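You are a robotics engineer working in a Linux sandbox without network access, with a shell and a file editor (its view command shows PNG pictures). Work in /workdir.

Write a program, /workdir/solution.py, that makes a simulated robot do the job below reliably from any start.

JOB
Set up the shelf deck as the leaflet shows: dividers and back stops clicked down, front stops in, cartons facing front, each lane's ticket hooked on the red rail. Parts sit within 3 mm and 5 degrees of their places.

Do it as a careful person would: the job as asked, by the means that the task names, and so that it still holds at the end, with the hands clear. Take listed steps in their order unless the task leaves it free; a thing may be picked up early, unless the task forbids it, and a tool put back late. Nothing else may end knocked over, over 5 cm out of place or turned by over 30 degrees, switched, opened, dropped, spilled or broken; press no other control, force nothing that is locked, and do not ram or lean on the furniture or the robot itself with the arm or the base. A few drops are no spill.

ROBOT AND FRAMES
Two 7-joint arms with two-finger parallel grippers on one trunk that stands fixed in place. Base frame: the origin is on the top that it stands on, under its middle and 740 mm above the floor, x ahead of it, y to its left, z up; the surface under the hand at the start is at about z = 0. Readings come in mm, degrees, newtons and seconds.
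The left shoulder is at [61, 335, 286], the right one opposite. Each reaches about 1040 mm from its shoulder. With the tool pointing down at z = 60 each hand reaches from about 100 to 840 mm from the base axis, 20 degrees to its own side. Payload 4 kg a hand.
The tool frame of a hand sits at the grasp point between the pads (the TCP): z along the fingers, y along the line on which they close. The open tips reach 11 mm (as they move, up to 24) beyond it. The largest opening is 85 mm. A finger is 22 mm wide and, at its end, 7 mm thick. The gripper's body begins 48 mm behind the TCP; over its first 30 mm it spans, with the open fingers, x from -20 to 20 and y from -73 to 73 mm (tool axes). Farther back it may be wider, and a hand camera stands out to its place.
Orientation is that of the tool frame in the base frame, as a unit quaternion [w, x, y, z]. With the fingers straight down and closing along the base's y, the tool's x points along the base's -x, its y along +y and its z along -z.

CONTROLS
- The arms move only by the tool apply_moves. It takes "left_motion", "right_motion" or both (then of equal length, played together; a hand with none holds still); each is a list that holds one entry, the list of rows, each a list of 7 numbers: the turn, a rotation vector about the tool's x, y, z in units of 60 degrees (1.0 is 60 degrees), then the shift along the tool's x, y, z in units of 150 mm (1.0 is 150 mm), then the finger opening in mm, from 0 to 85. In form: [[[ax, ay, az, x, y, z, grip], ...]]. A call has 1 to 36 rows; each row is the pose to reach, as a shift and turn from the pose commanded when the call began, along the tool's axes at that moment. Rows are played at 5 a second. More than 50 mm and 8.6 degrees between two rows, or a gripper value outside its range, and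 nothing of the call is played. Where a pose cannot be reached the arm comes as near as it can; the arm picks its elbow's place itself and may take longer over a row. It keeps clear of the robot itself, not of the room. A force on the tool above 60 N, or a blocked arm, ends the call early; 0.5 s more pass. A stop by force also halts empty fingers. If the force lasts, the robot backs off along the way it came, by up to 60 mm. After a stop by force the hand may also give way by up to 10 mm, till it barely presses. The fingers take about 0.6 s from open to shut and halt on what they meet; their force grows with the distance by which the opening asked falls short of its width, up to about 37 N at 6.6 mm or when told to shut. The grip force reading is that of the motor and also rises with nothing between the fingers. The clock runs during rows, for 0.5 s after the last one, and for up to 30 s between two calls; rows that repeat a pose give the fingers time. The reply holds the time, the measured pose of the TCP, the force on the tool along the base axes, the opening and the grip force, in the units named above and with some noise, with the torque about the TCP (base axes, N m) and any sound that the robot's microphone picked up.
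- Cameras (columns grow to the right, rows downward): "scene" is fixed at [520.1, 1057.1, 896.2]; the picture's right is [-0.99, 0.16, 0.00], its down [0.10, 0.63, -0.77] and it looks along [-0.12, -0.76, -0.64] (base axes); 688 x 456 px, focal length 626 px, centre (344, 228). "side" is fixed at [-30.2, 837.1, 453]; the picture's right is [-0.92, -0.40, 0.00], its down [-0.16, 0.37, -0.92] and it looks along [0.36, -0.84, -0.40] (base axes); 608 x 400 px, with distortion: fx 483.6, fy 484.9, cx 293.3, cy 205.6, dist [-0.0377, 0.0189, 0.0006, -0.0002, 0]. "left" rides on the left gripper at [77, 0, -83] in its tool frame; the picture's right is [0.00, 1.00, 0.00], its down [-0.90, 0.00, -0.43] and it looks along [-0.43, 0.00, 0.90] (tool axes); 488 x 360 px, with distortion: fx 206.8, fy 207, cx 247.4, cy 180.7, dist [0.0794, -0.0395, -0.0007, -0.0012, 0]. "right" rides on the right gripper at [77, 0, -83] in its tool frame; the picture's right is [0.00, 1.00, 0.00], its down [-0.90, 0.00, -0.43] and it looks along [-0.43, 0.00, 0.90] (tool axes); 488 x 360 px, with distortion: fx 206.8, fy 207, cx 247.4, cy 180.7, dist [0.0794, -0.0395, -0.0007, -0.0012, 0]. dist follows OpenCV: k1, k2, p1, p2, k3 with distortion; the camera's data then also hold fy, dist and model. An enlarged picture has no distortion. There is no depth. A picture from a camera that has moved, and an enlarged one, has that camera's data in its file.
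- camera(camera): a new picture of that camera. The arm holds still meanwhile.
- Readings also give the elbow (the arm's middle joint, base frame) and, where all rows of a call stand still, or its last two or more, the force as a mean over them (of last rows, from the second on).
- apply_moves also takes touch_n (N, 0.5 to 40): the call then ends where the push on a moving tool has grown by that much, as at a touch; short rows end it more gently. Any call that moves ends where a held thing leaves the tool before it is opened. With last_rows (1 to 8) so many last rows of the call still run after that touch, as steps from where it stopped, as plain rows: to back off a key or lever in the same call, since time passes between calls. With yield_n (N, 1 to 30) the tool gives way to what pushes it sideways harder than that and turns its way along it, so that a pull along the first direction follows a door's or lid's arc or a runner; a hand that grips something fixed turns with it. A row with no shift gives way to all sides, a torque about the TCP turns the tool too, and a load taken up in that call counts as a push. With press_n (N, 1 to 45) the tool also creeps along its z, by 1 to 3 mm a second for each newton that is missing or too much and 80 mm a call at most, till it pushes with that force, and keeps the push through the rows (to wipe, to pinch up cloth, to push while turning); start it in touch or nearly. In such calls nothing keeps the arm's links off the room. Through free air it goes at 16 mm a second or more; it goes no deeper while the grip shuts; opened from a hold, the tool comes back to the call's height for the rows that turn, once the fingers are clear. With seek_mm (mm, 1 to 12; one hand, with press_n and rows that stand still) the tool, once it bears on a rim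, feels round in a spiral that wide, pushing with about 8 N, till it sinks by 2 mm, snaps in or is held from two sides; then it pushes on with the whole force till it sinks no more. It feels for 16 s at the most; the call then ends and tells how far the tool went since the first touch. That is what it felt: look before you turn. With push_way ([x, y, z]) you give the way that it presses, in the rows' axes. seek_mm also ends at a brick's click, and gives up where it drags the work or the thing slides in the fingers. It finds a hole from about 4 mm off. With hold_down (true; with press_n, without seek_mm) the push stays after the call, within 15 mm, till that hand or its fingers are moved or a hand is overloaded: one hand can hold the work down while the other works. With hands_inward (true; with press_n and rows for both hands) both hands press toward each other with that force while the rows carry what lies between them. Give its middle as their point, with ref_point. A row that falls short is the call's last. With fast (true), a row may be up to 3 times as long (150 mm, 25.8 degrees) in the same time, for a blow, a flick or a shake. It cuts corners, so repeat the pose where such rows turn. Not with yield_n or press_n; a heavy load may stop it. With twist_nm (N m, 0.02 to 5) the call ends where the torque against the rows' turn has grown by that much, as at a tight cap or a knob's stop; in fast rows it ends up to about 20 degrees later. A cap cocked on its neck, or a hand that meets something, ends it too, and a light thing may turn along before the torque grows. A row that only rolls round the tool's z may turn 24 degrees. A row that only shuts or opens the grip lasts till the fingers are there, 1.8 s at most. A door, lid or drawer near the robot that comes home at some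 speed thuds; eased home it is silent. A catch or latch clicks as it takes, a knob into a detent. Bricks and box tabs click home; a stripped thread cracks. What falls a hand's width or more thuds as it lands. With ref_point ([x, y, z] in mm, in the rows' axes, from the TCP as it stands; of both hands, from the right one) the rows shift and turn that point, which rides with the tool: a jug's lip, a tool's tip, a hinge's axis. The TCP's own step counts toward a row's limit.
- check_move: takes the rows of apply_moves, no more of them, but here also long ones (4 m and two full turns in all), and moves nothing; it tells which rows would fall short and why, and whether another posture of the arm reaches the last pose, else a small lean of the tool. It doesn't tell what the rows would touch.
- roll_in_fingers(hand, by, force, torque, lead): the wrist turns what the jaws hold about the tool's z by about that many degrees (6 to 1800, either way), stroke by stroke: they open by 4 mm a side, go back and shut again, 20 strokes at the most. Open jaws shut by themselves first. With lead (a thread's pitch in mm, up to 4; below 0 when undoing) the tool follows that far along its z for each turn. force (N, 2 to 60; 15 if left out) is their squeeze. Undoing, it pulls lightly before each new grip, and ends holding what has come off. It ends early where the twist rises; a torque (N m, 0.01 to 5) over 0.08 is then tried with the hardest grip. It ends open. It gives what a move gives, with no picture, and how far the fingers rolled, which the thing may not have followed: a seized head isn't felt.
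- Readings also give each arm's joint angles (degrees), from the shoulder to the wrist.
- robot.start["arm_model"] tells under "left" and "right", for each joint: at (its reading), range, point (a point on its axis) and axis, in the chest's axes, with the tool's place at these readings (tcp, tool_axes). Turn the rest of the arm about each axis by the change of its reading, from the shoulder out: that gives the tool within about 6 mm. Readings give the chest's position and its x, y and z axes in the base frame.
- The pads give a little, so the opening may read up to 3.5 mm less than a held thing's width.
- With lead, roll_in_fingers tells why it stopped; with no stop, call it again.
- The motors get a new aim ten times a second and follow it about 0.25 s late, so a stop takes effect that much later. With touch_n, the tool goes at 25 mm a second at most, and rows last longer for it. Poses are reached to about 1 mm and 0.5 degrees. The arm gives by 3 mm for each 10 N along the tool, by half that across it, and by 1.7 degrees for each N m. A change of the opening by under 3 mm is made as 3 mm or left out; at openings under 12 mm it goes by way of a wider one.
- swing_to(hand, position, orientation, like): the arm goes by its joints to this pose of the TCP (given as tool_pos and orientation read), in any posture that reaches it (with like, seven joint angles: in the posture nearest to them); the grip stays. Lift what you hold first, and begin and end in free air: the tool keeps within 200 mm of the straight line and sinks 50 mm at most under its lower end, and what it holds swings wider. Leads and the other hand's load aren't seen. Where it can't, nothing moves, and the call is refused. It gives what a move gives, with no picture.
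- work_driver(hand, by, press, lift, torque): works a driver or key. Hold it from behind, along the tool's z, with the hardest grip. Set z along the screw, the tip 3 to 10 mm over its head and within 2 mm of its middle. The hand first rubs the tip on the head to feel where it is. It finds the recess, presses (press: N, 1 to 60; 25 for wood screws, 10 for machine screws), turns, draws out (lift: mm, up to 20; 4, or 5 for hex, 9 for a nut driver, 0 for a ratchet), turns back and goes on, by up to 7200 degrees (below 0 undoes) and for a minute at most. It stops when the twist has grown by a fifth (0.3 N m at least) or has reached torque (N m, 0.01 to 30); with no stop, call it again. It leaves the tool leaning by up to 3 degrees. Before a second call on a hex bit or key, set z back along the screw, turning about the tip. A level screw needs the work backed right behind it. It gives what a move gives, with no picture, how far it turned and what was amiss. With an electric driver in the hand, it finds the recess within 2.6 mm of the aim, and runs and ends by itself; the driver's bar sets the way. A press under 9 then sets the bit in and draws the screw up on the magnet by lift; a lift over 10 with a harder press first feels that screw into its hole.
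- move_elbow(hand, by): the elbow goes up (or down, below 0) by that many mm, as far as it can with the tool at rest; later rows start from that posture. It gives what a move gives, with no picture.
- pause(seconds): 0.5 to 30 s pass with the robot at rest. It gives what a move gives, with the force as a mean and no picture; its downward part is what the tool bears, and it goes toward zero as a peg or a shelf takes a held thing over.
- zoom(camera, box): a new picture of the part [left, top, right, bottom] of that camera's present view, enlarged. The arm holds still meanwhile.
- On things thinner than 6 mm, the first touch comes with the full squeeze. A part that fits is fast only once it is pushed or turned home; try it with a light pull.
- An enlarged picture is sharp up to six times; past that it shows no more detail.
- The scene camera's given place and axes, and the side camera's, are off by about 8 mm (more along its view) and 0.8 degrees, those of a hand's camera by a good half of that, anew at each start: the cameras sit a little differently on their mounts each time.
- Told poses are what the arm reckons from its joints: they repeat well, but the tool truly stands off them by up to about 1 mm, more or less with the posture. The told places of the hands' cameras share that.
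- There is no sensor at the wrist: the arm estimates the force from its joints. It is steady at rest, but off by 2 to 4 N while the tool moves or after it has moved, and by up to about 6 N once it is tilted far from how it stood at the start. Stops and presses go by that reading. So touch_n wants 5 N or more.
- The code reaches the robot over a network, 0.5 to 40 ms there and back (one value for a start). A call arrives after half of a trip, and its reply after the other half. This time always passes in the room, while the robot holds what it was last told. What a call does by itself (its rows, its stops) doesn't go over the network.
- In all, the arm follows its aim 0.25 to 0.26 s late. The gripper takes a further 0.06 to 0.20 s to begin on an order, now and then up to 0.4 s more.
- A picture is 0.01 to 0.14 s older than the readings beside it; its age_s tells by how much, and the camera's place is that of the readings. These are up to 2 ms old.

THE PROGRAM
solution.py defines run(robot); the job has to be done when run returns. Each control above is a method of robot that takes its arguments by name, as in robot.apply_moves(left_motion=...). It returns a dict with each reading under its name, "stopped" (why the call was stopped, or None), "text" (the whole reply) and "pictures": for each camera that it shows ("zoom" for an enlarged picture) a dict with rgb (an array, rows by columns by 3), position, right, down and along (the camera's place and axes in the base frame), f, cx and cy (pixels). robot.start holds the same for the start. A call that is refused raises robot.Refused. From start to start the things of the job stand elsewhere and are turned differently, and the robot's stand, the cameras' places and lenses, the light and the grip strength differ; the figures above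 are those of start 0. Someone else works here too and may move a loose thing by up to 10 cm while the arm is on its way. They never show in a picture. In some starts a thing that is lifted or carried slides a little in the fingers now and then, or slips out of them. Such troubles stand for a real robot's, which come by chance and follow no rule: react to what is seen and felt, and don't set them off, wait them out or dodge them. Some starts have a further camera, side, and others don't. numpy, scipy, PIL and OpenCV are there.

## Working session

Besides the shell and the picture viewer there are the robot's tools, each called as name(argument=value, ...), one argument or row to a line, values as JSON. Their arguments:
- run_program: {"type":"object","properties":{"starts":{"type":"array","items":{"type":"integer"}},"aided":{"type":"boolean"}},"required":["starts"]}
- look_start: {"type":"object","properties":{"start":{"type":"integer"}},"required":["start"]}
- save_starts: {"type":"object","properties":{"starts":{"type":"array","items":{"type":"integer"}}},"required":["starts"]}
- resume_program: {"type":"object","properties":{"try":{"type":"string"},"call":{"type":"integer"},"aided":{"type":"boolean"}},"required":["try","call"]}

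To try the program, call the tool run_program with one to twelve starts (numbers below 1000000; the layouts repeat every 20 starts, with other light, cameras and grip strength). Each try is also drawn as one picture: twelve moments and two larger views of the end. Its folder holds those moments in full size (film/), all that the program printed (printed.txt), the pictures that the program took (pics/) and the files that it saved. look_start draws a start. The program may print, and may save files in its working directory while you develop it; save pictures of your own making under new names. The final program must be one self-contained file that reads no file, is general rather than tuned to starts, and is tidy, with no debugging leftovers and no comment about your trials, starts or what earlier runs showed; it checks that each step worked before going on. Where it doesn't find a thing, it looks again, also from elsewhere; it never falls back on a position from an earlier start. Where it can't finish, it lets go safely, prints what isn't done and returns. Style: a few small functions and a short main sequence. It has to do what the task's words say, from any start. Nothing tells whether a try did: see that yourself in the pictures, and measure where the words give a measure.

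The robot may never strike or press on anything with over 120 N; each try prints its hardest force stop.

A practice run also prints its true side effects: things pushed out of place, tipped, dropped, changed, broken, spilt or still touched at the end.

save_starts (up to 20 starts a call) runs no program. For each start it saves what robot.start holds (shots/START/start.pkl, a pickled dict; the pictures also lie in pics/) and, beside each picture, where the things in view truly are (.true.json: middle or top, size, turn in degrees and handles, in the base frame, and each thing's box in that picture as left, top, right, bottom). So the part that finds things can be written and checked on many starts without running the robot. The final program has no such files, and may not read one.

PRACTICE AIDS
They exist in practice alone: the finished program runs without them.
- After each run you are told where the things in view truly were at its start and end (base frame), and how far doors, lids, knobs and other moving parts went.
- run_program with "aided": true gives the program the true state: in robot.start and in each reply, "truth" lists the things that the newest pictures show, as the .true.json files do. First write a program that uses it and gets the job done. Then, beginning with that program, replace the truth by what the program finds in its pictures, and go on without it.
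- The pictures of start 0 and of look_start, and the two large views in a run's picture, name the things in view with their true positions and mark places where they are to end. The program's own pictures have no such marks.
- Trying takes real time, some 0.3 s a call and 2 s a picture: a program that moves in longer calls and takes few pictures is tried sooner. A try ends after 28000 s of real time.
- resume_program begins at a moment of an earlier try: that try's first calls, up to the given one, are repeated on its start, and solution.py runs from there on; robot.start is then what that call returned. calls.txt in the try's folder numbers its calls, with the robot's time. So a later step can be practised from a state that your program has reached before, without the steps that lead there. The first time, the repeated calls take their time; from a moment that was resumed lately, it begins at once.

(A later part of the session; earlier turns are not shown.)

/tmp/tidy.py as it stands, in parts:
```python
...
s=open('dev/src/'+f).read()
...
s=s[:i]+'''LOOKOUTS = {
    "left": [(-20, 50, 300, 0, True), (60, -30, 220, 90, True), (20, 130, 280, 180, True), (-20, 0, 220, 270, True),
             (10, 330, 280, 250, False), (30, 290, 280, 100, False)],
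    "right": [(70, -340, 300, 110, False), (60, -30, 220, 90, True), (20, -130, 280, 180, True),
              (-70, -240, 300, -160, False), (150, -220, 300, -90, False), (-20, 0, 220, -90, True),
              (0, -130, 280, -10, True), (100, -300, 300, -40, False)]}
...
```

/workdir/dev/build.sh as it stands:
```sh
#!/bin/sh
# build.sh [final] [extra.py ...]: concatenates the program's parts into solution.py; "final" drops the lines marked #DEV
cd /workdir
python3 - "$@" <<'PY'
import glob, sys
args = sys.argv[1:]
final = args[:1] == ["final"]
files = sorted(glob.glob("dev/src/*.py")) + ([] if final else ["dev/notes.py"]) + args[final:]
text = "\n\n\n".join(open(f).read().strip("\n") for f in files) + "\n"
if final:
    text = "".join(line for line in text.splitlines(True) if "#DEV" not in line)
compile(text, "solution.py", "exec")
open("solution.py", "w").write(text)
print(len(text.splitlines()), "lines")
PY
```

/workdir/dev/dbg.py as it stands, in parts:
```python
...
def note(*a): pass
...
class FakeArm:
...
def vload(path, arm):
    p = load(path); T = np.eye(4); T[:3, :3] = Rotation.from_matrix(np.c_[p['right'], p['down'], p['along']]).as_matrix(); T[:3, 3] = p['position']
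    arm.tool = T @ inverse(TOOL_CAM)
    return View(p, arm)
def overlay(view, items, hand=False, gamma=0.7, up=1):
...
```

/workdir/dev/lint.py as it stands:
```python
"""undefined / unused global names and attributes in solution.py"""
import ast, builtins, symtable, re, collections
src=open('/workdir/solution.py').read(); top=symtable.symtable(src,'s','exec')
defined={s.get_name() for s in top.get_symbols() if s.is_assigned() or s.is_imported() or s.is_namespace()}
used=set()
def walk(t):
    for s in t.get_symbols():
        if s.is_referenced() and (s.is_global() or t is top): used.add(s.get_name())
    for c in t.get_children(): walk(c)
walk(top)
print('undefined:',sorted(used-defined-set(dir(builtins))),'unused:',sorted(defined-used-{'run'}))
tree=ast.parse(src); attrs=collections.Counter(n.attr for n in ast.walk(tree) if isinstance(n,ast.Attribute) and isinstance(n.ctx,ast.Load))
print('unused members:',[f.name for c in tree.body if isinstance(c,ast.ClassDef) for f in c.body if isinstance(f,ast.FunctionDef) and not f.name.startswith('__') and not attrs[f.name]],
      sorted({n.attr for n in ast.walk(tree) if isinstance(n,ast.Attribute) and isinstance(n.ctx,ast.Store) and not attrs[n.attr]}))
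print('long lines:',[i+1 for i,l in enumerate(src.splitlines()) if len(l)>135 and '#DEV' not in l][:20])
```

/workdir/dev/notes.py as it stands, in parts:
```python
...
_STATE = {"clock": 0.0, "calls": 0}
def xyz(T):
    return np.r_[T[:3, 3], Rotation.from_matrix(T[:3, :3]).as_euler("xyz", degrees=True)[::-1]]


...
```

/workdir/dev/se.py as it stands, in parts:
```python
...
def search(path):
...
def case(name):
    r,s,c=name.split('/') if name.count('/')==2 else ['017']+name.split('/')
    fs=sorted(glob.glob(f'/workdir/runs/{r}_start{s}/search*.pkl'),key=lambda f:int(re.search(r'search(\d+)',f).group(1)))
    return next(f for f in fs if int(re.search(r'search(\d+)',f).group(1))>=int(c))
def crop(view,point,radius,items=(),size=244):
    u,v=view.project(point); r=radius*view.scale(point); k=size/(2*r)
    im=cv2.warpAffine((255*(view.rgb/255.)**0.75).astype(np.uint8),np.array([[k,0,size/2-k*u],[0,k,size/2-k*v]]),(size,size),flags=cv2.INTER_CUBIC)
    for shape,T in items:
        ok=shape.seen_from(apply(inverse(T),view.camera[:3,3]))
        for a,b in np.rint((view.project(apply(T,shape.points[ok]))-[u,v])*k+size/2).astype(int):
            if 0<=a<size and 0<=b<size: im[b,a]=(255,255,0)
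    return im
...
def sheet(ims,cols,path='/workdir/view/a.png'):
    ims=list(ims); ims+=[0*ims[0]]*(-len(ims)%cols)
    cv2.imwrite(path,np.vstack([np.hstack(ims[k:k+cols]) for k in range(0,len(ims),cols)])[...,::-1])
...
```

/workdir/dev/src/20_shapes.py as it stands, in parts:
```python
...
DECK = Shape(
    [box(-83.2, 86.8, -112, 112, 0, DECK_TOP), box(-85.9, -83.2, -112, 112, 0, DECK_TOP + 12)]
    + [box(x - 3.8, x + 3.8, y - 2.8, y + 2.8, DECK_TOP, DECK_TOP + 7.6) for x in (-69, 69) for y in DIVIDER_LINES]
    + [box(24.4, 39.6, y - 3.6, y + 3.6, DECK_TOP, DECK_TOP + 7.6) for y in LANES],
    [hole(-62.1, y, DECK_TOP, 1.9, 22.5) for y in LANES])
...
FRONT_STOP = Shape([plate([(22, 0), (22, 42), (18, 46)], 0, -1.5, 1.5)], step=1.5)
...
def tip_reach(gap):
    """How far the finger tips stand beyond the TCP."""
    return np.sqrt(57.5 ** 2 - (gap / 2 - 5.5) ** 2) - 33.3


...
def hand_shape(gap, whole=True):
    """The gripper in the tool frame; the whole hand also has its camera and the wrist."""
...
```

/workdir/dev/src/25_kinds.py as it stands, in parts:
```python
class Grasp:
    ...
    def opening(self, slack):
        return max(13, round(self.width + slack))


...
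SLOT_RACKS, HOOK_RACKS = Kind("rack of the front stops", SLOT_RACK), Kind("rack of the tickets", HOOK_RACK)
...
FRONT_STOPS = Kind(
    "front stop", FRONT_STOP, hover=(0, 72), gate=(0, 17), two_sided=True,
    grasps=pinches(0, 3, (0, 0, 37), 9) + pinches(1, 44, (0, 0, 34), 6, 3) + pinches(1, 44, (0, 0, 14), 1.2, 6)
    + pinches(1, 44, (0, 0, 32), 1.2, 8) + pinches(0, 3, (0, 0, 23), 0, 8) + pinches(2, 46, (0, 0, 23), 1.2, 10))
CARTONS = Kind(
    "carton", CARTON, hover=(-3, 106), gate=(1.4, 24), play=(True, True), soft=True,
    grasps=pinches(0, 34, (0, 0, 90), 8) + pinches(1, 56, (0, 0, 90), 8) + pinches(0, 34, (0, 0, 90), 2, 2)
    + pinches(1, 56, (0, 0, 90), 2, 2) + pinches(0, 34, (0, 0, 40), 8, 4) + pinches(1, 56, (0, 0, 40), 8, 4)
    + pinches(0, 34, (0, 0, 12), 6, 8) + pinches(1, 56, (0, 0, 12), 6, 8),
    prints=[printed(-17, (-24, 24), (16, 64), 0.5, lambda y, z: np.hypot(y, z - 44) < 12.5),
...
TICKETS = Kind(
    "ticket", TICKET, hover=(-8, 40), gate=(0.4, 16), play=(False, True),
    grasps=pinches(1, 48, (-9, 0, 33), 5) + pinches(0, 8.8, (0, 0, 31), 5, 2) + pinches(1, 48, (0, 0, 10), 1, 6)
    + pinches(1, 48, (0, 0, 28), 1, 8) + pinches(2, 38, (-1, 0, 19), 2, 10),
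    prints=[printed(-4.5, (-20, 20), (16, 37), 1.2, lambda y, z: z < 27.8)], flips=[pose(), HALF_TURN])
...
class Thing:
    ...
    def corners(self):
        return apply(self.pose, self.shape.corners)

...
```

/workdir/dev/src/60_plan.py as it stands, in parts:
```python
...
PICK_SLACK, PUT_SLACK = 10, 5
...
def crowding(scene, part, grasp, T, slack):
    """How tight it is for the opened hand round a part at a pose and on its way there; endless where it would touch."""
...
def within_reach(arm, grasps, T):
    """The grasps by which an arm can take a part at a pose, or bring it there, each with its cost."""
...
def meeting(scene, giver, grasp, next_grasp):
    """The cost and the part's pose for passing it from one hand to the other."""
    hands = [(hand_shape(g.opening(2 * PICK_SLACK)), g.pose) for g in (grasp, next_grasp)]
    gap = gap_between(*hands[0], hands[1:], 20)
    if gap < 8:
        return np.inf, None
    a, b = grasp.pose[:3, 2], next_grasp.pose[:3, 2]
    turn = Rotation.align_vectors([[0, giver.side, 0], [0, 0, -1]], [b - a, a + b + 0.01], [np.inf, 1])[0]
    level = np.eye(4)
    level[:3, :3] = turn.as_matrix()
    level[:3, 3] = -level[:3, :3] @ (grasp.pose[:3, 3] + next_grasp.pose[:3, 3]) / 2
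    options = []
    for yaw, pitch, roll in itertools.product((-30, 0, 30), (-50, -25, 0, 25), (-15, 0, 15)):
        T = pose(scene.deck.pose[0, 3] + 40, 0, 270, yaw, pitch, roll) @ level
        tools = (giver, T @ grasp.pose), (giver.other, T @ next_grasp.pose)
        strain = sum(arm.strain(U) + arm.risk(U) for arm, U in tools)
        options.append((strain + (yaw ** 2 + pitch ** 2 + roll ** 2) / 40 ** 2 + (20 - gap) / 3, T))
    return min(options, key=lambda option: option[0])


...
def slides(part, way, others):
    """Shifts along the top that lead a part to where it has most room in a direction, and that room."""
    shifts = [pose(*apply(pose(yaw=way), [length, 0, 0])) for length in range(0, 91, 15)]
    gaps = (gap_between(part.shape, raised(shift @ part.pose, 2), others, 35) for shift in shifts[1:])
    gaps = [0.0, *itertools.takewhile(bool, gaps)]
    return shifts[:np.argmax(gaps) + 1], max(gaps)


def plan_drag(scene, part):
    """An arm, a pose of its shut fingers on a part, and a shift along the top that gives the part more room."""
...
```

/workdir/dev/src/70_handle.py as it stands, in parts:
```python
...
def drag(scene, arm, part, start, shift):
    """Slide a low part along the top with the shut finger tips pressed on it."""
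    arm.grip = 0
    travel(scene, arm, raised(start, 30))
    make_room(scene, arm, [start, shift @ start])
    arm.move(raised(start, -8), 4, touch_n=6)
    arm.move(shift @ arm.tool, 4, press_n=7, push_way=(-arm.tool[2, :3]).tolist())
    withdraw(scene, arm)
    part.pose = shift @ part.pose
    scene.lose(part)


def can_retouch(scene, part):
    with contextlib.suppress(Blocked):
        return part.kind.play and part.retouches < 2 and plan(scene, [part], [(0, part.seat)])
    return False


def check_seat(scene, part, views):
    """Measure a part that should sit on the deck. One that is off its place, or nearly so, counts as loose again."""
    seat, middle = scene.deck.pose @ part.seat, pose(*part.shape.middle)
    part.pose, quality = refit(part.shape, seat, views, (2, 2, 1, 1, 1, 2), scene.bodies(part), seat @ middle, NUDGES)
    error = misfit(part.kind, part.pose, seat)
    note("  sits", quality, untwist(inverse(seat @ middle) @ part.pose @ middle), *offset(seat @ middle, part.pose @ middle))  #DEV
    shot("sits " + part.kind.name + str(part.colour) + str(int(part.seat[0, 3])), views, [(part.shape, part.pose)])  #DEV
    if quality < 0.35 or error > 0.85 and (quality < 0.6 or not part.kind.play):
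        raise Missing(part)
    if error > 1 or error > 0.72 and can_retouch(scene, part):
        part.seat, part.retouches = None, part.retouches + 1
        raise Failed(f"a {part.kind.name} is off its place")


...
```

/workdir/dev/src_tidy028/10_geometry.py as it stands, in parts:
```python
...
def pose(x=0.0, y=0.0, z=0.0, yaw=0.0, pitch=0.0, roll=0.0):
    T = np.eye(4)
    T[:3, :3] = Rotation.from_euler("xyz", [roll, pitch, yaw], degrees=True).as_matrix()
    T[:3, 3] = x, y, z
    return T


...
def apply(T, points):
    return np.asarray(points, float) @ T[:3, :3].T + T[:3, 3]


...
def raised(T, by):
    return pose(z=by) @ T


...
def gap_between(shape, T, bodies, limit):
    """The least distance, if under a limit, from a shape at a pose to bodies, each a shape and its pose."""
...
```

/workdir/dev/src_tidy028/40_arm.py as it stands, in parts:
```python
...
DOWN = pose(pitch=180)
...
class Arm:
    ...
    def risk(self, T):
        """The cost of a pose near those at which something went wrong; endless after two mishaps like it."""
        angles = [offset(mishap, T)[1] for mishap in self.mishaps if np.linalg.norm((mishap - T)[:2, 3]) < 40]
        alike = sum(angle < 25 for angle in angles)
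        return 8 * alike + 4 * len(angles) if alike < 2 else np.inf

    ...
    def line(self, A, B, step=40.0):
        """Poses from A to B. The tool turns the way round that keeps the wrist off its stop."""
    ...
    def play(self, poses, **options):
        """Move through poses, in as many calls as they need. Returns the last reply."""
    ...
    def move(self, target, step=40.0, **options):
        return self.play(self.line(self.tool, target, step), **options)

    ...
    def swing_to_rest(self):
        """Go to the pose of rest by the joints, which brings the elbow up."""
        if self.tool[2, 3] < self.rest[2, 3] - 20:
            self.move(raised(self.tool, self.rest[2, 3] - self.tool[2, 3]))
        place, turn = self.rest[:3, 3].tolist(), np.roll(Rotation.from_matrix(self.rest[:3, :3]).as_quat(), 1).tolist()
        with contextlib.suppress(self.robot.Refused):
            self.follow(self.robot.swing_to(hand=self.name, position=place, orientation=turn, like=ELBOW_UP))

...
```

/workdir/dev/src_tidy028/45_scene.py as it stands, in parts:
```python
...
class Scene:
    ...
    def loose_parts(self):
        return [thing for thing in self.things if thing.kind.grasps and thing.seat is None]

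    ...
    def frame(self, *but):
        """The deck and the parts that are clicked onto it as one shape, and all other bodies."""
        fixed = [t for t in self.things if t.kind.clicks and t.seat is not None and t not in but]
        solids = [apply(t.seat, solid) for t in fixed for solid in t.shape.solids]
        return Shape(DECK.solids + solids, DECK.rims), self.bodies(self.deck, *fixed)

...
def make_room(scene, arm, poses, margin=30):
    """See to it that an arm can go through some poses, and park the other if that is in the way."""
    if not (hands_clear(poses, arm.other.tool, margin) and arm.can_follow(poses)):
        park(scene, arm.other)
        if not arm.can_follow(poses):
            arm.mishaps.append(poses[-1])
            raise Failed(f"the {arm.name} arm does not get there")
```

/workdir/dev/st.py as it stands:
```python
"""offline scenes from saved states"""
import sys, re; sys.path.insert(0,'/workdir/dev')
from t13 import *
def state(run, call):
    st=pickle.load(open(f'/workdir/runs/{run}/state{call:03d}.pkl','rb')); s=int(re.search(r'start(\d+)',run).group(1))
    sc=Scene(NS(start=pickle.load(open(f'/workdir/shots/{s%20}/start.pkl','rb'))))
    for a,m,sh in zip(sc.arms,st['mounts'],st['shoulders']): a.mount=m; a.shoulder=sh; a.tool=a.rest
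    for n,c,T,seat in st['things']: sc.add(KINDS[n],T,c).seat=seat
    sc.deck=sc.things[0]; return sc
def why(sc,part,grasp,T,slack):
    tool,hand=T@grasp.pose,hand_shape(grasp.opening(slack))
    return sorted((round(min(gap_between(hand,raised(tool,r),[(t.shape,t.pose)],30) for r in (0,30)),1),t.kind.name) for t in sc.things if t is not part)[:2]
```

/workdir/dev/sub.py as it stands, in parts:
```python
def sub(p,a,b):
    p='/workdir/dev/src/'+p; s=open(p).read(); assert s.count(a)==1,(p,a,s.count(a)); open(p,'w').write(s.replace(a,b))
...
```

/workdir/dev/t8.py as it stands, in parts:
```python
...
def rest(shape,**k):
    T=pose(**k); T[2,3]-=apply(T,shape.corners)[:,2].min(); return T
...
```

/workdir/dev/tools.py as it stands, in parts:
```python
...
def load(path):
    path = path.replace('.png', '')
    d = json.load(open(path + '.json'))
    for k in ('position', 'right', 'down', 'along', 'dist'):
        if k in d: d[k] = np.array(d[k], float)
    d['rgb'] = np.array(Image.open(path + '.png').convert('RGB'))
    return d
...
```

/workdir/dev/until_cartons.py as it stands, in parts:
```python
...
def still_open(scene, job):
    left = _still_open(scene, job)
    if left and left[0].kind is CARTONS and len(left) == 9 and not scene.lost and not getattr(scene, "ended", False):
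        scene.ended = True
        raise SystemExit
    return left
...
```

```bash
cd /workdir/dev; cat > t57.py <<'E'
from st import *
run='033_start88'
sc=state(run,340); frame,others=sc.frame(); st=pickle.load(open(f'/workdir/runs/{run}/state340.pkl','rb'))
D=pose(353-1.4,70.8,0); v=vload(f'/workdir/runs/{run}/pics/413_zoom.png',FakeArm(st['mounts'][0]))
a=overlay(v,[],up=3)[250:1000,450:1150]; b=overlay(v,[(DECK,D,(255,0,255)),(FRONT_STOP,D@pose(-62.1,64,22))],up=3)[250:1000,450:1150]
sheet([a,b],'/workdir/view/a.png',2)
E
python3 t57.py
```

```text
(no output)
```

View /workdir/view/a.png

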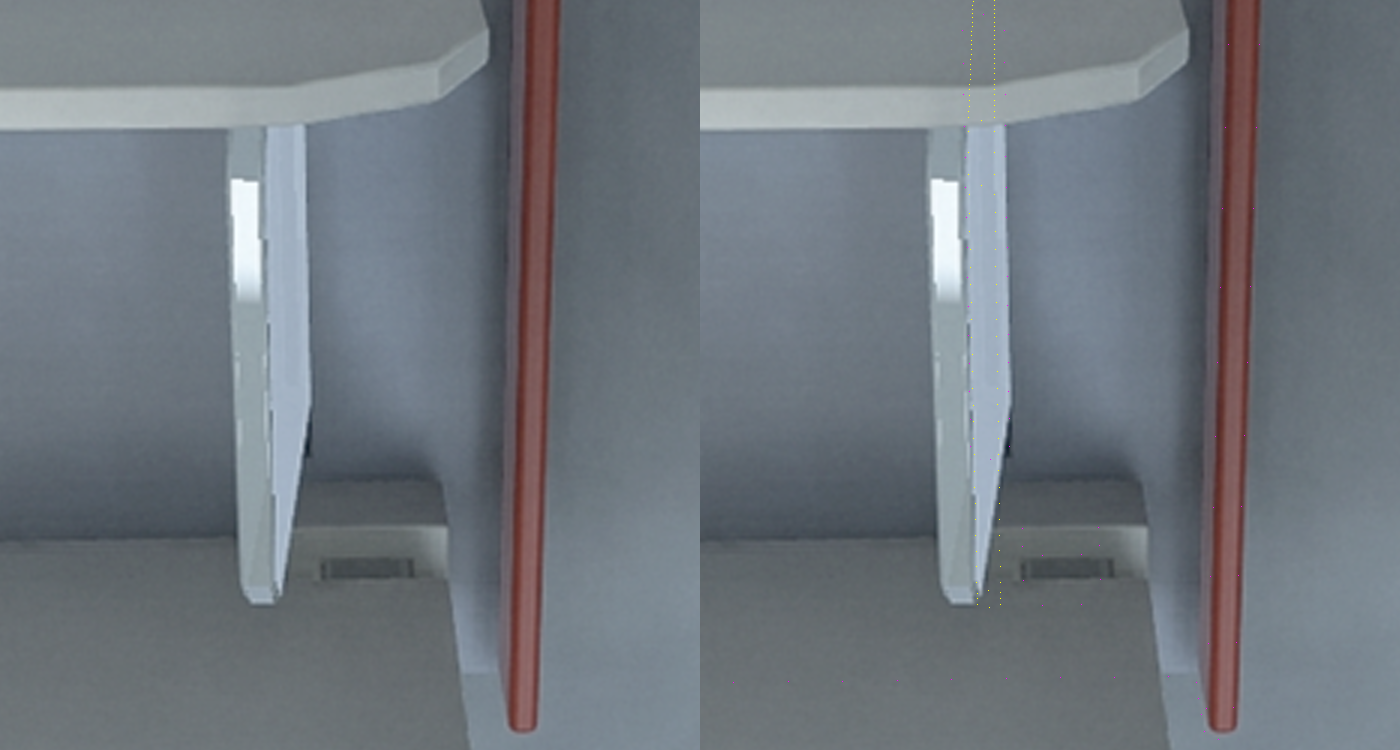

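```bash
cd /workdir/dev; python3 - <<'E'
from sub import *
sub('70_handle.py','return part.kind.play and part.retouches < 2 and','return not part.kind.clicks and part.retouches < 2 and')
sub('70_handle.py','(quality < 0.6 or not part.kind.play)','(quality < 0.6 or part.kind.clicks)')
sub('70_handle.py','make_room(scene, arm, [start, shift @ start])','make_room(scene, arm, [start, shift @ start, raised(shift @ start, 120)])')
sub('40_arm.py','''        if self.tool[2, 3] < self.rest[2, 3] - 20:
            self.move(raised(self.tool, self.rest[2, 3] - self.tool[2, 3]))
''','''        if (rise := self.rest[2, 3] - self.tool[2, 3]) > 20:
            ways = [self.line(self.tool, pose(ahead, 0, rise) @ self.tool) for ahead in (0, 80, 200)]
            self.play(next(filter(self.can_follow, ways), ways[0]))
''')
E
cat resume.py; cat > limit.py <<'E'
# practice only: ends a try once the front stops are in or it takes too long
_carry_on, _LIMIT = carry_on, {}


def carry_on(scene, job):
    left = still_open(scene, job)
    if _STATE["calls"] > _LIMIT.setdefault("calls", _STATE["calls"] + 450) or left and left[0].kind is CARTONS and not scene.lost:
        note("ENDED", len(left))
        raise SystemExit
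    return _carry_on(scene, job)


_run2 = run


def run(robot):
    try:
        _run2(robot)
    except SystemExit:
        pass
E
ls ../runs/033_start91/state*
```

```text
"""resume.py RUN_DIR:CALL ... [extra.py]: builds solution.py so that it goes on from the states saved at those calls (told apart by the clock)"""
import sys, pickle, subprocess, base64, re
states = {}
for arg in [a for a in sys.argv[1:] if ':' in a]:
    run, call = arg.split(':'); call = int(call)
    st = pickle.load(open(f'/workdir/runs/{run}/state{call:03d}.pkl', 'rb'))
    for l in st['lens']: l['rgb'] = l['rgb'].shape
    s = int(re.search(r'start(\d+)', run).group(1))
    start = pickle.load(open(f'/workdir/shots/{s % 20}/start.pkl', 'rb'))
    st['model'] = {k: start[k] for k in ('arm_model', 'chest position')}
    st['call'] = call
    clocks = [float(m.group(2)) for m in re.finditer(r'^ *\d+ c(\d+) +([\d.]+)', open(f'/workdir/runs/{run}/log.txt').read(), re.M) if int(m.group(1)) <= call]
    states[clocks[-1]] = st
print(sorted(states))
open('/workdir/dev/_resume.py', 'w').write(f'''
import base64
_STS = _pickle.loads(base64.b64decode({base64.b64encode(pickle.dumps(states))!r}))
_ST = {{}}
_run = run
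def survey(scene):
    kinds = {{k.name: k for k in globals().values() if isinstance(k, Kind)}}
    for a, m, e, s in zip(scene.arms, _ST["mounts"], _ST["eyes"], _ST["shoulders"]):
        a.mount, a.eye, a.shoulder = m, e, s
    for a, s in zip(scene.arms, _ST["shifts"]):
        a.correct(s)
    for n, c, T, seat in _ST["things"]:
        scene.add(kinds[n], T, c).seat = seat
    scene.deck = scene.things[0]
    return _ST["lanes"]
def run(robot):
    reply = robot.pause(seconds=0.5)
    _ST.update(_STS[min(_STS, key=lambda c: abs(c - robot.start.get("clock", reply["clock"])))])
    for l in _ST["lens"]: l["rgb"] = np.zeros(l["rgb"], np.uint8)
    robot.start = dict(reply, pictures=dict(zip(("left", "right"), _ST["lens"])), **_ST["model"])
    _STATE["calls"] = _ST["call"] + 1
    _run(robot)
''')
subprocess.run(['sh', '/workdir/dev/build.sh', 'dev/_resume.py'] + [a for a in sys.argv[1:] if ':' not in a])
../runs/033_start91/state086.pkl
../runs/033_start91/state114.pkl
../runs/033_start91/state147.pkl
../runs/033_start91/state180.pkl
../runs/033_start91/state213.pkl
../runs/033_start91/state240.pkl
../runs/033_start91/state283.pkl
../runs/033_start91/state350.pkl
../runs/033_start91/state376.pkl
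../runs/033_start91/state407.pkl
../runs/033_start91/state479.pkl
../runs/033_start91/state560.pkl
../runs/033_start91/state574.pkl
../runs/033_start91/state592.pkl
../runs/033_start91/state610.pkl
../runs/033_start91/state628.pkl
../runs/033_start91/state646.pkl
../runs/033_start91/state664.pkl
../runs/033_start91/state682.pkl
../runs/033_start91/state700.pkl
../runs/033_start91/state718.pkl
../runs/033_start91/state736.pkl
../runs/033_start91/state754.pkl
../runs/033_start91/state772.pkl
../runs/033_start91/state790.pkl
../runs/033_start91/state808.pkl
../runs/033_start91/state826.pkl
../runs/033_start91/state844.pkl
../runs/033_start91/state862.pkl
```

```bash
cd /workdir; cat > dev/force_retouch.py <<'E'
# practice only: has the first front stop taken up again
_misfit, _FORCED = misfit, []


def misfit(kind, T, place):
    error = _misfit(kind, T, place)
    if kind is FRONT_STOPS and not _FORCED:
        _FORCED.append(error)
        return max(error, 0.9)
    return error
E
python3 dev/resume.py 033_start88:340 033_start91:574 dev/limit.py dev/force_retouch.py
```

```text
2144 lines
[475.3, 795.2]
```

resume_program(
  try="033_start88",
  call=340,
)

```text
start 88: the program ran to its end; ended at 655 s after 118 calls; force stops 0; side effects: none; picture: runs/034_start88/film.png
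truly, at the start (base frame, mm): front stop middle [298.0, -153.0, 28.0], turned -85.0 degrees; serum carton middle [385.0, -332.0, 50.0], turned -98.0 degrees; serum carton middle [576.0, -191.0, 50.0], turned -72.0 degrees; price ticket middle [226.0, -189.0, 39.0], turned -84.0 degrees; front stop middle [305.0, -231.0, 28.0], turned -85.0 degrees; serum carton middle [377.0, -98.0, 50.0], turned -90.0 degrees; serum carton middle [510.0, -333.0, 50.0], turned -121.0 degrees; price ticket middle [234.0, -266.0, 39.0], turned -84.0 degrees; front stop middle [313.0, -309.0, 28.0], turned -85.0 degrees; serum carton middle [432.0, -207.0, 50.0], turned -66.0 degrees; serum carton middle [482.0, -127.0, 50.0], turned -55.0 degrees; price ticket middle [217.0, -111.0, 39.0], turned -84.0 degrees; lane divider middle [202.0, 235.0, 29.0], turned -71.0 degrees; lane divider middle [347.0, 305.0, 29.0], turned -94.0 degrees; lane divider middle [291.0, 355.0, 29.0], turned -84.0 degrees; lane divider middle [303.0, 417.0, 29.0], turned -83.0 degrees
truly, at the end (base frame, mm): front stop middle [291.0, 133.0, 45.0], turned -90.0 degrees; serum carton middle [385.0, -332.0, 50.0], turned -98.0 degrees; serum carton middle [576.0, -191.0, 50.0], turned -72.0 degrees; price ticket middle [226.0, -189.0, 39.0], turned -84.0 degrees; front stop middle [290.0, 70.0, 45.0], turned 90.0 degrees; serum carton middle [377.0, -98.0, 50.0], turned -90.0 degrees; serum carton middle [510.0, -333.0, 50.0], turned -121.0 degrees; price ticket middle [234.0, -266.0, 39.0], turned -84.0 degrees; front stop middle [290.0, 6.0, 45.0], turned -90.0 degrees; serum carton middle [432.0, -207.0, 50.0], turned -66.0 degrees; serum carton middle [482.0, -127.0, 50.0], turned -55.0 degrees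; price ticket middle [217.0, -111.0, 39.0], turned -84.0 degrees; lane divider middle [353.0, -26.0, 63.0], turned -90.0 degrees; lane divider middle [353.0, 166.0, 63.0], turned -90.0 degrees; lane divider middle [353.0, 38.0, 63.0], turned -90.0 degrees; lane divider middle [353.0, 102.0, 63.0], turned -90.0 degrees
```

resume_program(
  try="033_start91",
  call=574,
)

```text
start 91: the program ran to its end; ended at 867 s after 245 calls; force stops 0; side effects: none; picture: runs/035_start91/film.png
truly, at the start (base frame, mm): front stop middle [263.0, -110.0, 28.0], turned -91.0 degrees; serum carton middle [367.0, -245.0, 50.0], turned -91.0 degrees; serum carton middle [491.0, -166.0, 50.0], turned -100.0 degrees; price ticket middle [182.0, -170.0, 39.0], turned -94.0 degrees; front stop middle [261.0, -188.0, 28.0], turned -91.0 degrees; serum carton middle [333.0, -61.0, 50.0], turned -112.0 degrees; serum carton middle [483.0, -265.0, 50.0], turned -94.0 degrees; price ticket middle [176.0, -248.0, 39.0], turned -94.0 degrees; front stop middle [260.0, -266.0, 28.0], turned -91.0 degrees; serum carton middle [348.0, -162.0, 50.0], turned -100.0 degrees; serum carton middle [407.0, -63.0, 50.0], turned -107.0 degrees; price ticket middle [188.0, -92.0, 39.0], turned -94.0 degrees; lane divider middle [212.0, 304.0, 29.0], turned -86.0 degrees; lane divider middle [266.0, 354.0, 29.0], turned -96.0 degrees; lane divider middle [260.0, 395.0, 29.0], turned -90.0 degrees; lane divider middle [197.0, 472.0, 29.0], turned -115.0 degrees
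truly, at the end (base frame, mm): front stop middle [241.0, 184.0, 45.0], turned -90.0 degrees; serum carton middle [367.0, -245.0, 50.0], turned -91.0 degrees; serum carton middle [491.0, -166.0, 50.0], turned -100.0 degrees; price ticket middle [182.0, -170.0, 39.0], turned -94.0 degrees; front stop middle [241.0, 120.0, 45.0], turned -90.0 degrees; serum carton middle [333.0, -61.0, 50.0], turned -112.0 degrees; serum carton middle [483.0, -265.0, 50.0], turned -94.0 degrees; price ticket middle [176.0, -248.0, 39.0], turned -94.0 degrees; front stop middle [219.0, -309.0, 11.0], turned 152.0 degrees; serum carton middle [348.0, -162.0, 50.0], turned -100.0 degrees; serum carton middle [407.0, -63.0, 50.0], turned -107.0 degrees; price ticket middle [188.0, -92.0, 39.0], turned -94.0 degrees; lane divider middle [303.0, 88.0, 63.0], turned -90.0 degrees; lane divider middle [303.0, 152.0, 63.0], turned -90.0 degrees; lane divider middle [303.0, 216.0, 63.0], turned -90.0 degrees; lane divider middle [303.0, 24.0, 63.0], turned -90.0 degrees
Stopped, as the left arm was held up. Not done: front stop, pink carton, blue carton, green carton, pink carton, blue carton, green carton, pink ticket, blue ticket, green ticket
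```

```bash
cd /workdir; python3 dev/ev.py 034 035 | cut -c1-400; grep -E "sits|touch" runs/034_start88/log.txt | cut -c1-140; head -22 runs/035_start91/log.txt | cut -c1-330
```

```text
== 034_start88 inspect
  front stop: c374:L3 OFF L3 seek ok
== 035_start91 inspect
  : ASIDE-front HELDUP ASIDE-front HELDUP ASIDE-front HELDUP ASIDE-front HELDUP ASIDE-front HELDUP ASIDE-front HELDUP ASIDE-front HELDUP ASIDE-front HELDUP ASIDE-front HELDUP ASIDE-front HELDUP ASIDE-front HELDUP ASIDE-front HELDUP ASIDE-front HELDUP ASIDE-front HELDUP ASIDE-front HELDUP ASIDE-front HELDUP ASIDE-front HELDUP ASIDE-front HELDUP ASIDE-front HELDUP ASIDE-front HELDUP **FAILED**
 541 c365 516.0   touch 9.8 [0.11 -0.20] [0.70 -1.20 1.10]
 560 c374 524.4   sits 0.81 [0.63 -0.84 -0.90 0.04 0.19 -0.64] 1.38 0.67
 596 c391 547.3   touch 10.4 [0.40 -0.31] [1.40 1.00 0.60]
 646 c400 570.3   sits 0.71 [0.56 -1.34 -0.63 0.17 0.10 0.11] 1.59 0.23
 704 c425 611.1   touch 1.98 [-0.55 -0.58] [-0.60 0.00 7.8]
 719 c432 616.1   sits 0.82 [0.04 0.04 -0.06 0.10 0.02 0.02] 0.08 0.10
 758 c449 643.9   touch 10.1 [-0.26 -0.02] [0.50 1.70 0.40]
 782 c458 653.1   sits 0.79 [0.38 -1.09 0.47 0.17 0.06 -0.36] 1.25 0.40
 912 c575   0.0 ASIDE front stop [209.0 -324.6 7.8 178.8 -69.2 59.7]
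 913 c575   0.0 DRAG front stop left [220.2 -305.0 36.9 -175.0 -0.00 0.00] [-38.6 -46.0]
 914 c576   0.0    check: left hand would fall short: row 1, 2, 3, 4, 5, 6, 7 (row 1: the arm would meet the other arm; short by 36.0 mm and 0.0 degrees; no clear posture reaches the last pose from here; it does with the tool turned by [-30.0, -3.0, 0.0] degrees about the base axes)
 914 c577   0.0    check: left hand would fall short: row 1, 2, 3, 4, 5, 6, 7 (row 1: the arm would meet the other arm; short by 36.0 mm and 0.0 degrees; no clear posture reaches the last pose from here; it does with the tool turned by [-19.0, -23.0, 0.0] degrees about the base axes)
 914 c578   0.0    check: left hand would fall short: row 4, 5, 6, 7, 8 (row 4: joint 4 at its end (1 is at the shoulder); short by 31.0 mm and 0.0 degrees; no clear posture reaches the last pose from here; it does with the tool turned by [-30.0, -3.0, 0.0] degrees about the base axes)
 915 c579 797.9   HELD clock: 797.9 | left_tool_pos: [181.4, -350.5, 82.0] | left_orientation: [0.0, 0.999, 0.044, 0.0] | left_ft_force: [0.2, 0.3, -0.7] | left_torque: [0.06, 0.09, 0.03] | left_finger_gap: 0.0 | left_gripper_force: 37.5 | left_joint angles: [75.7, 66.8, -15.6, 35.9, 14.6, 78.4, -89.9] | left_elbow: [161.0, -43.
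 915 c580 797.9    check: left hand would fall short: row 1, 2, 3, 4, 5, 6, 7 (row 1: the arm would meet the other arm; short by 36.0 mm and 0.0 degrees; no clear posture reaches the last pose from here; it does with the tool turned by [-30.0, -3.0, 0.0] degrees about the base axes)
 915 c581 797.9    check: left hand would fall short: row 1, 2, 3, 4, 5, 6, 7 (row 1: the arm would meet the other arm; short by 36.0 mm and 0.0 degrees; no clear posture reaches the last pose from here; it does with the tool turned by [-19.0, -23.0, 0.0] degrees about the base axes)
 916 c582 797.9    check: left hand would fall short: row 4, 5, 6, 7, 8 (row 4: joint 4 at its end (1 is at the shoulder); short by 35.0 mm and 0.0 degrees; no clear posture reaches the last pose from here)
 916 c583 798.7   HELD clock: 798.7 | left_tool_pos: [181.4, -350.5, 82.0] | left_orientation: [0.0, 0.999, 0.044, 0.0] | left_ft_force: [0.3, 0.2, -0.7] | left_torque: [0.08, 0.09, 0.02] | left_finger_gap: 0.0 | left_gripper_force: 37.3 | left_joint angles: [75.7, 66.8, -15.6, 35.9, 14.6, 78.4, -89.9] | left_elbow: [161.0, -43.
 917 c584 798.7    check: left hand would fall short: row 1, 2, 3, 4, 5, 6, 7 (row 1: the arm would meet the other arm; short by 36.0 mm and 0.0 degrees; no clear posture reaches the last pose from here; it does with the tool turned by [-30.0, -3.0, 0.0] degrees about the base axes)
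 917 c585 798.7    check: left hand would fall short: row 1, 2, 3, 4, 5, 6, 7 (row 1: the arm would meet the other arm; short by 36.0 mm and 0.0 degrees; no clear posture reaches the last pose from here; it does with the tool turned by [-19.0, -23.0, 0.0] degrees about the base axes)
 917 c586 798.7    check: left hand would fall short: row 4, 5, 6, 7, 8 (row 4: joint 4 at its end (1 is at the shoulder); short by 35.0 mm and 0.0 degrees; no clear posture reaches the last pose from here)
 918 c587 799.5   HELD clock: 799.5 | left_tool_pos: [181.4, -350.5, 82.0] | left_orientation: [0.0, 0.999, 0.044, 0.0] | left_ft_force: [0.2, 0.3, -0.8] | left_torque: [0.07, 0.08, 0.03] | left_finger_gap: 0.0 | left_gripper_force: 37.1 | left_joint angles: [75.7, 66.8, -15.6, 35.9, 14.6, 78.4, -89.9] | left_elbow: [161.0, -43.
 918 c587 799.5 TROUBLE the left arm was held up
 918 c587 799.5 ASIDE front stop [209.0 -324.6 7.8 178.8 -69.2 59.7]
 919 c587 799.5 DRAG front stop left [220.2 -305.0 36.9 -175.0 -0.00 0.00] [-38.6 -46.0]
 920 c588 799.5    check: left hand would fall short: row 1, 2, 3, 4, 5, 6, 7 (row 1: the arm would meet the other arm; short by 36.0 mm and 0.0 degrees; no clear posture reaches the last pose from here; it does with the tool turned by [-30.0, -3.0, 0.0] degrees about the base axes)
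 920 c589 799.5    check: left hand would fall short: row 1, 2, 3, 4, 5, 6, 7 (row 1: the arm would meet the other arm; short by 36.0 mm and 0.0 degrees; no clear posture reaches the last pose from here; it does with the tool turned by [-19.0, -23.0, 0.0] degrees about the base axes)
 920 c590 799.5    check: left hand would fall short: row 4, 5, 6, 7, 8 (row 4: joint 4 at its end (1 is at the shoulder); short by 35.0 mm and 0.0 degrees; no clear posture reaches the last pose from here)
 921 c591 801.2   HELD clock: 801.2 | left_tool_pos: [181.4, -350.5, 82.0] | left_orientation: [0.0, 0.999, 0.043, 0.0] | left_ft_force: [0.2, 0.2, -0.8] | left_torque: [0.08, 0.09, 0.03] | left_finger_gap: 0.0 | left_gripper_force: 37.8 | left_joint angles: [75.7, 66.8, -15.6, 35.9, 14.6, 78.4, -89.9] | left_elbow: [161.0, -43.
 922 c592 801.2    check: left hand would fall short: row 1, 2, 3, 4, 5, 6, 7 (row 1: the arm would meet the other arm; short by 36.0 mm and 0.0 degrees; no clear posture reaches the last pose from here; it does with the tool turned by [-30.0, -3.0, 0.0] degrees about the base axes)
```

```bash
cd /workdir/dev; python3 - <<'E'
from sub import *
sub('40_arm.py','''            ways = [self.line(self.tool, pose(ahead, 0, rise) @ self.tool) for ahead in (0, 80, 200)]
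''','''            ways = [self.line(self.tool, pose(k / 2, k * self.side, rise) @ self.tool) for k in (0, 100, 250)]
''')
E
cd ..; python3 dev/resume.py 033_start91:574 dev/limit.py
```

```text
2132 lines
[795.2]
```

resume_program(
  try="033_start91",
  call=574,
)

```text
start 91: the program ran to its end; ended at 887 s after 91 calls; force stops 0; side effects: none; picture: runs/036_start91/film.png
truly, at the start (base frame, mm): front stop middle [263.0, -110.0, 28.0], turned -91.0 degrees; serum carton middle [367.0, -245.0, 50.0], turned -91.0 degrees; serum carton middle [491.0, -166.0, 50.0], turned -100.0 degrees; price ticket middle [182.0, -170.0, 39.0], turned -94.0 degrees; front stop middle [261.0, -188.0, 28.0], turned -91.0 degrees; serum carton middle [333.0, -61.0, 50.0], turned -112.0 degrees; serum carton middle [483.0, -265.0, 50.0], turned -94.0 degrees; price ticket middle [176.0, -248.0, 39.0], turned -94.0 degrees; front stop middle [260.0, -266.0, 28.0], turned -91.0 degrees; serum carton middle [348.0, -162.0, 50.0], turned -100.0 degrees; serum carton middle [407.0, -63.0, 50.0], turned -107.0 degrees; price ticket middle [188.0, -92.0, 39.0], turned -94.0 degrees; lane divider middle [212.0, 304.0, 29.0], turned -86.0 degrees; lane divider middle [266.0, 354.0, 29.0], turned -96.0 degrees; lane divider middle [260.0, 395.0, 29.0], turned -90.0 degrees; lane divider middle [197.0, 472.0, 29.0], turned -115.0 degrees
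truly, at the end (base frame, mm): front stop middle [241.0, 184.0, 45.0], turned -90.0 degrees; serum carton middle [367.0, -245.0, 50.0], turned -91.0 degrees; serum carton middle [491.0, -166.0, 50.0], turned -100.0 degrees; price ticket middle [182.0, -170.0, 39.0], turned -94.0 degrees; front stop middle [241.0, 120.0, 45.0], turned -90.0 degrees; serum carton middle [333.0, -61.0, 50.0], turned -112.0 degrees; serum carton middle [483.0, -265.0, 50.0], turned -94.0 degrees; price ticket middle [176.0, -248.0, 39.0], turned -94.0 degrees; front stop middle [219.0, -309.0, 11.0], turned 152.0 degrees; serum carton middle [348.0, -162.0, 50.0], turned -100.0 degrees; serum carton middle [407.0, -63.0, 50.0], turned -107.0 degrees; price ticket middle [188.0, -92.0, 39.0], turned -94.0 degrees; lane divider middle [303.0, 88.0, 63.0], turned -90.0 degrees; lane divider middle [303.0, 152.0, 63.0], turned -90.0 degrees; lane divider middle [303.0, 216.0, 63.0], turned -90.0 degrees; lane divider middle [303.0, 24.0, 63.0], turned -90.0 degrees
Stopped, as the left arm does not get there. Not done: front stop, pink carton, blue carton, green carton, pink carton, blue carton, green carton, pink ticket, blue ticket, green ticket
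```

```bash
cd /workdir; grep -v "check:" runs/036_start91/log.txt | head -24 | cut -c1-200; cd dev; cat > t58.py <<'E'
from se import *
sc=state('033_start91',560)
part=[t for t in sc.loose_parts() if t.kind is FRONT_STOPS][0]
print(part.corners.round()); 
for t in sc.things:
    if t.kind in (SLOT_RACKS,HOOK_RACKS,TICKETS): print(t.kind.name,xyz(t.pose).round(), round(gap_between(part.shape,part.pose,[(t.shape,t.pose)],50),1))
for arm in sc.arms:
    ok=within_reach(arm,part.kind.grasps,part.pose); res={}
    for g,c in ok.items():
        cr=crowding(sc,part,g,part.pose,PICK_SLACK)
        tool=part.pose@g.pose; floor=min(apply(tool,s.corners)[:,2].min() for s in (hand_shape(g.opening(10)),hand_shape(round(g.width))))
        if floor>-0.6: print(arm.name,g.width,g.cost,round(c,1),round(cr,1),xyz(tool@DOWN).round(),why(sc,part,g,part.pose,10))
    print(arm.name,len(ok))
sc2,t,views=search(case('033/91/560')); z=views[1::2]
sheet([crop(v,part.middle,70,size=330) for v in z[:4]],4)
E
python3 t58.py | sed 's/np.float64//g' | head -50
```

```text
   0 c575   0.0 ASIDE front stop [209.0 -324.6 7.8 178.8 -69.2 59.7]
   1 c575   0.0 DRAG front stop left [220.2 -305.0 36.9 -175.0 -0.00 0.00] [-38.6 -46.0]
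  10 c580 805.0   unwound left [-3.7 -3.0 10.3 105.2 0.30 77.7 13.7]
  15 c582 810.3   go left [220.2 -305.0 66.9] 23 [3.1 0.38] [68.8 81.0] [69.6 61.4 -16.8 52.2 15.8 68.6 -88.9] 489.0
  15 c584 810.3 TROUBLE the left arm does not get there
  16 c584 810.3 ASIDE front stop [209.0 -324.6 7.8 178.8 -69.2 59.7]
  16 c584 810.3 DRAG front stop left [220.2 -305.0 36.9 -175.0 -0.00 0.00] [-38.6 -46.0]
  19 c586 813.8   go left [220.2 -305.0 66.9] 9 [0.65 0.43] [68.8 80.3] [69.9 61.0 -15.7 52.3 14.7 68.4 -87.8] 490.9
  20 c588 813.8 TROUBLE the left arm does not get there
  20 c588 813.8 ASIDE front stop [209.0 -324.6 7.8 178.8 -69.2 59.7]
  21 c588 813.8 DRAG front stop left [220.2 -305.0 36.9 -175.0 -0.00 0.00] [-38.6 -46.0]
  24 c590 817.4   go left [220.2 -305.0 66.9] 9 [0.73 0.30] [68.3 80.9] [69.7 61.0 -16.4 52.3 15.4 68.2 -88.6] 491.2
  24 c592 817.4 TROUBLE the left arm does not get there
  24 c592 817.4 ASIDE front stop [209.0 -324.6 7.8 178.8 -69.2 59.7]
  25 c592 817.4 DRAG front stop left [220.2 -305.0 36.9 -175.0 -0.00 0.00] [-38.6 -46.0]
  29 c594 821.1   go left [220.2 -305.0 66.9] 9 [1.00 0.37] [68.9 80.5] [70.0 61.0 -15.4 52.2 14.1 68.4 -87.9] 490.9
  29 c596 821.1 TROUBLE the left arm does not get there
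  29 c596 821.1 ASIDE front stop [209.0 -324.6 7.8 178.8 -69.2 59.7]
  30 c596 821.1 DRAG front stop left [220.2 -305.0 36.9 -175.0 -0.00 0.00] [-38.6 -46.0]
  33 c598 824.6   go left [220.2 -305.0 66.9] 9 [0.82 0.17] [68.4 80.8] [69.9 61.0 -15.5 52.4 14.7 68.1 -88.1] 490.9
  34 c600 824.6 TROUBLE the left arm does not get there
  34 c600 824.6 ASIDE front stop [209.0 -324.6 7.8 178.8 -69.2 59.7]
  34 c600 824.6 DRAG front stop left [220.2 -305.0 36.9 -175.0 -0.00 0.00] [-38.6 -46.0]
  38 c602 828.0   go left [220.2 -305.0 66.9] 9 [0.47 0.17] [68.4 80.8] [69.8 60.9 -16.1 52.6 15.2 68.1 -88.5] 492.0
[[ 192. -313.    0.]
 [ 191. -313.    2.]
 [ 227. -336.   14.]
 [ 226. -336.   16.]
 [ 212. -277.    8.]
 [ 212. -277.   10.]
 [ 247. -300.   21.]
 [ 247. -300.   23.]
 [ 217. -276.   10.]
 [ 217. -276.   12.]
 [ 246. -295.   21.]
 [ 245. -295.   23.]]
rack of the front stops [ 261. -188.    0.  179.    0.    0.] 0.7
rack of the tickets [ 181. -170.    0.   -5.    0.    0.] 10.5
ticket [ 181. -170.   20.   -5.    0.    0.] 50
ticket [ 176. -247.   20.   -4.    0.    0.] 25.1
ticket [187. -92.  20.  -5.   0.   0.] 50
left 44 8 8.9 inf [ 223. -288.   32. -129.  -18.   19.] [(0.0, 'rack of the tickets'), (0.0, 'ticket')]
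left 44 8 8.8 inf [ 223. -288.   32.   51.   18.  -19.] [(0.0, 'rack of the tickets'), (0.0, 'ticket')]
left 44 8 8.4 inf [ 221. -291.   33. -126.   -9.   18.] [(0.0, 'rack of the tickets'), (0.0, 'ticket')]
left 44 8 7.3 inf [ 221. -291.   33.   54.    9.  -18.] [(0.0, 'rack of the tickets'), (0.0, 'ticket')]
left 25
right 46 10 7.2 inf [ 225. -312.   30.  154.  -21.  -11.] [(0.0, 'rack of the front stops'), ((22.8), 'rack of the tickets')]
right 46 10 6.8 inf [ 228. -313.   29.  157.  -31.  -12.] [(0.0, 'rack of the front stops'), ((22.8), 'rack of the tickets')]
right 21
```

View /workdir/view/a.png

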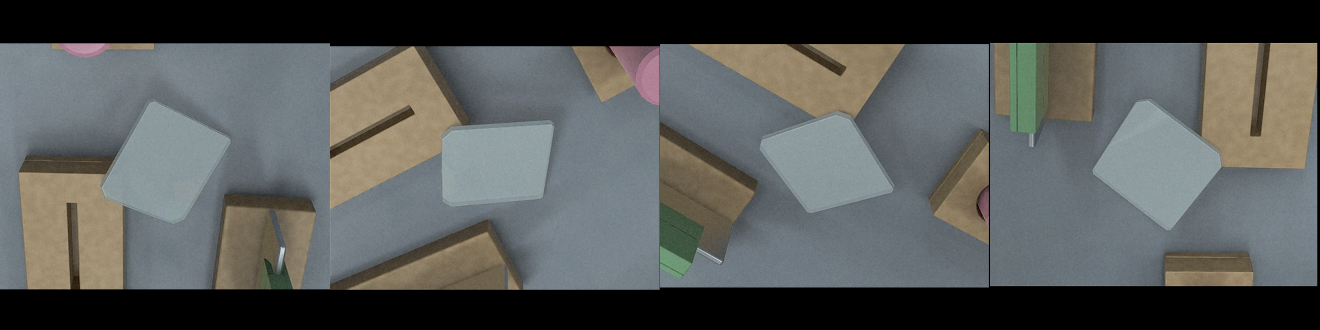

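```bash
cd /workdir/dev; python3 - <<'E'
from sub import *
sub('60_plan.py','''    options = []
    for way in range(0, 360, 10):
        shifts, room = slides(part, way, others)
        for arm, lean, turn in itertools.product(scene.arms, (0, 25), range(0, 360, 45)) if room > 4 else ():
            T = pose(*top, yaw=way, pitch=lean) @ pose(z=tip_reach(0), yaw=turn) @ DOWN
            cost = arm.strain(T) + arm.strain(shifts[-1] @ T) + arm.risk(T) + lean / 10 + len(shifts) / 2 - room / 3
            options.append((cost, (arm, T, shifts)))
''','''    leans, options = [(0, 0)] + [(azimuth, 25) for azimuth in range(0, 360, 90)], []
    for way in range(0, 360, 10):
        shifts, room = slides(part, way, others)
        for arm, (azimuth, lean), turn in itertools.product(scene.arms, leans, range(0, 360, 45)) if room > 4 else ():
            T = pose(*top, yaw=way + azimuth, pitch=lean) @ pose(z=tip_reach(0), yaw=turn) @ DOWN
            strain = sum(arm.strain(U) + arm.risk(U) for U in (T, shifts[-1] @ T))
            options.append((strain + lean / 10 + len(shifts) / 2 - room / 3, (arm, T, shifts)))
''')
E
cd ..; sh dev/build.sh; cd dev; cat > t59.py <<'E'
from st import *
for c in (479,560):
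    sc=state('033_start91',c)
    part=[t for t in sc.loose_parts() if t.kind is FRONT_STOPS][0]
    t=time.time(); arm,p,T,shift=plan_drag(sc,part); print(arm.name,xyz(T@DOWN).round(),shift[:2,3],time.time()-t)
E
python3 t59.py; cd ..;  python3 dev/resume.py 033_start91:574 dev/limit.py
```

```text
2087 lines
right [ 231. -255.   34.   90.    0.   25.] [ -0. -90.] 0.07321691513061523
right [ 230. -305.   35.   90.    0.   25.] [ -0. -75.] 0.14734697341918945
2132 lines
[795.2]
```

resume_program(
  try="033_start91",
  call=574,
)

```text
start 91: the program ran to its end; ended at 996 s after 112 calls; force stops 0; side effects: none; picture: runs/037_start91/film.png
truly, at the start (base frame, mm): front stop middle [263.0, -110.0, 28.0], turned -91.0 degrees; serum carton middle [367.0, -245.0, 50.0], turned -91.0 degrees; serum carton middle [491.0, -166.0, 50.0], turned -100.0 degrees; price ticket middle [182.0, -170.0, 39.0], turned -94.0 degrees; front stop middle [261.0, -188.0, 28.0], turned -91.0 degrees; serum carton middle [333.0, -61.0, 50.0], turned -112.0 degrees; serum carton middle [483.0, -265.0, 50.0], turned -94.0 degrees; price ticket middle [176.0, -248.0, 39.0], turned -94.0 degrees; front stop middle [260.0, -266.0, 28.0], turned -91.0 degrees; serum carton middle [348.0, -162.0, 50.0], turned -100.0 degrees; serum carton middle [407.0, -63.0, 50.0], turned -107.0 degrees; price ticket middle [188.0, -92.0, 39.0], turned -94.0 degrees; lane divider middle [212.0, 304.0, 29.0], turned -86.0 degrees; lane divider middle [266.0, 354.0, 29.0], turned -96.0 degrees; lane divider middle [260.0, 395.0, 29.0], turned -90.0 degrees; lane divider middle [197.0, 472.0, 29.0], turned -115.0 degrees
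truly, at the end (base frame, mm): front stop middle [241.0, 184.0, 45.0], turned -90.0 degrees; serum carton middle [367.0, -245.0, 50.0], turned -91.0 degrees; serum carton middle [491.0, -166.0, 50.0], turned -100.0 degrees; price ticket middle [182.0, -170.0, 39.0], turned -94.0 degrees; front stop middle [241.0, 120.0, 45.0], turned -90.0 degrees; serum carton middle [333.0, -61.0, 50.0], turned -112.0 degrees; serum carton middle [483.0, -265.0, 50.0], turned -94.0 degrees; price ticket middle [176.0, -248.0, 39.0], turned -94.0 degrees; front stop middle [241.0, 56.0, 45.0], turned 90.0 degrees; serum carton middle [348.0, -162.0, 50.0], turned -100.0 degrees; serum carton middle [407.0, -63.0, 50.0], turned -107.0 degrees; price ticket middle [188.0, -92.0, 39.0], turned -94.0 degrees; lane divider middle [303.0, 88.0, 63.0], turned -90.0 degrees; lane divider middle [303.0, 152.0, 63.0], turned -90.0 degrees; lane divider middle [303.0, 216.0, 63.0], turned -90.0 degrees; lane divider middle [303.0, 24.0, 63.0], turned -90.0 degrees
```

```bash
cd /workdir; python3 dev/ev.py 037 | cut -c1-300; sh dev/build.sh; python3 dev/lint.py; rm -rf dev/src_037; cp -r dev/src dev/src_037
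```

```text
== 037_start91 inspect
  front stop: ASIDE-front BLOCKED c639:found(206,-350,1 p90 r-57) L37H ok
2087 lines
undefined: [] unused: []
unused members: [] ['lanes']
long lines: [2036, 2038, 2077, 2078, 2084, 2085]
```

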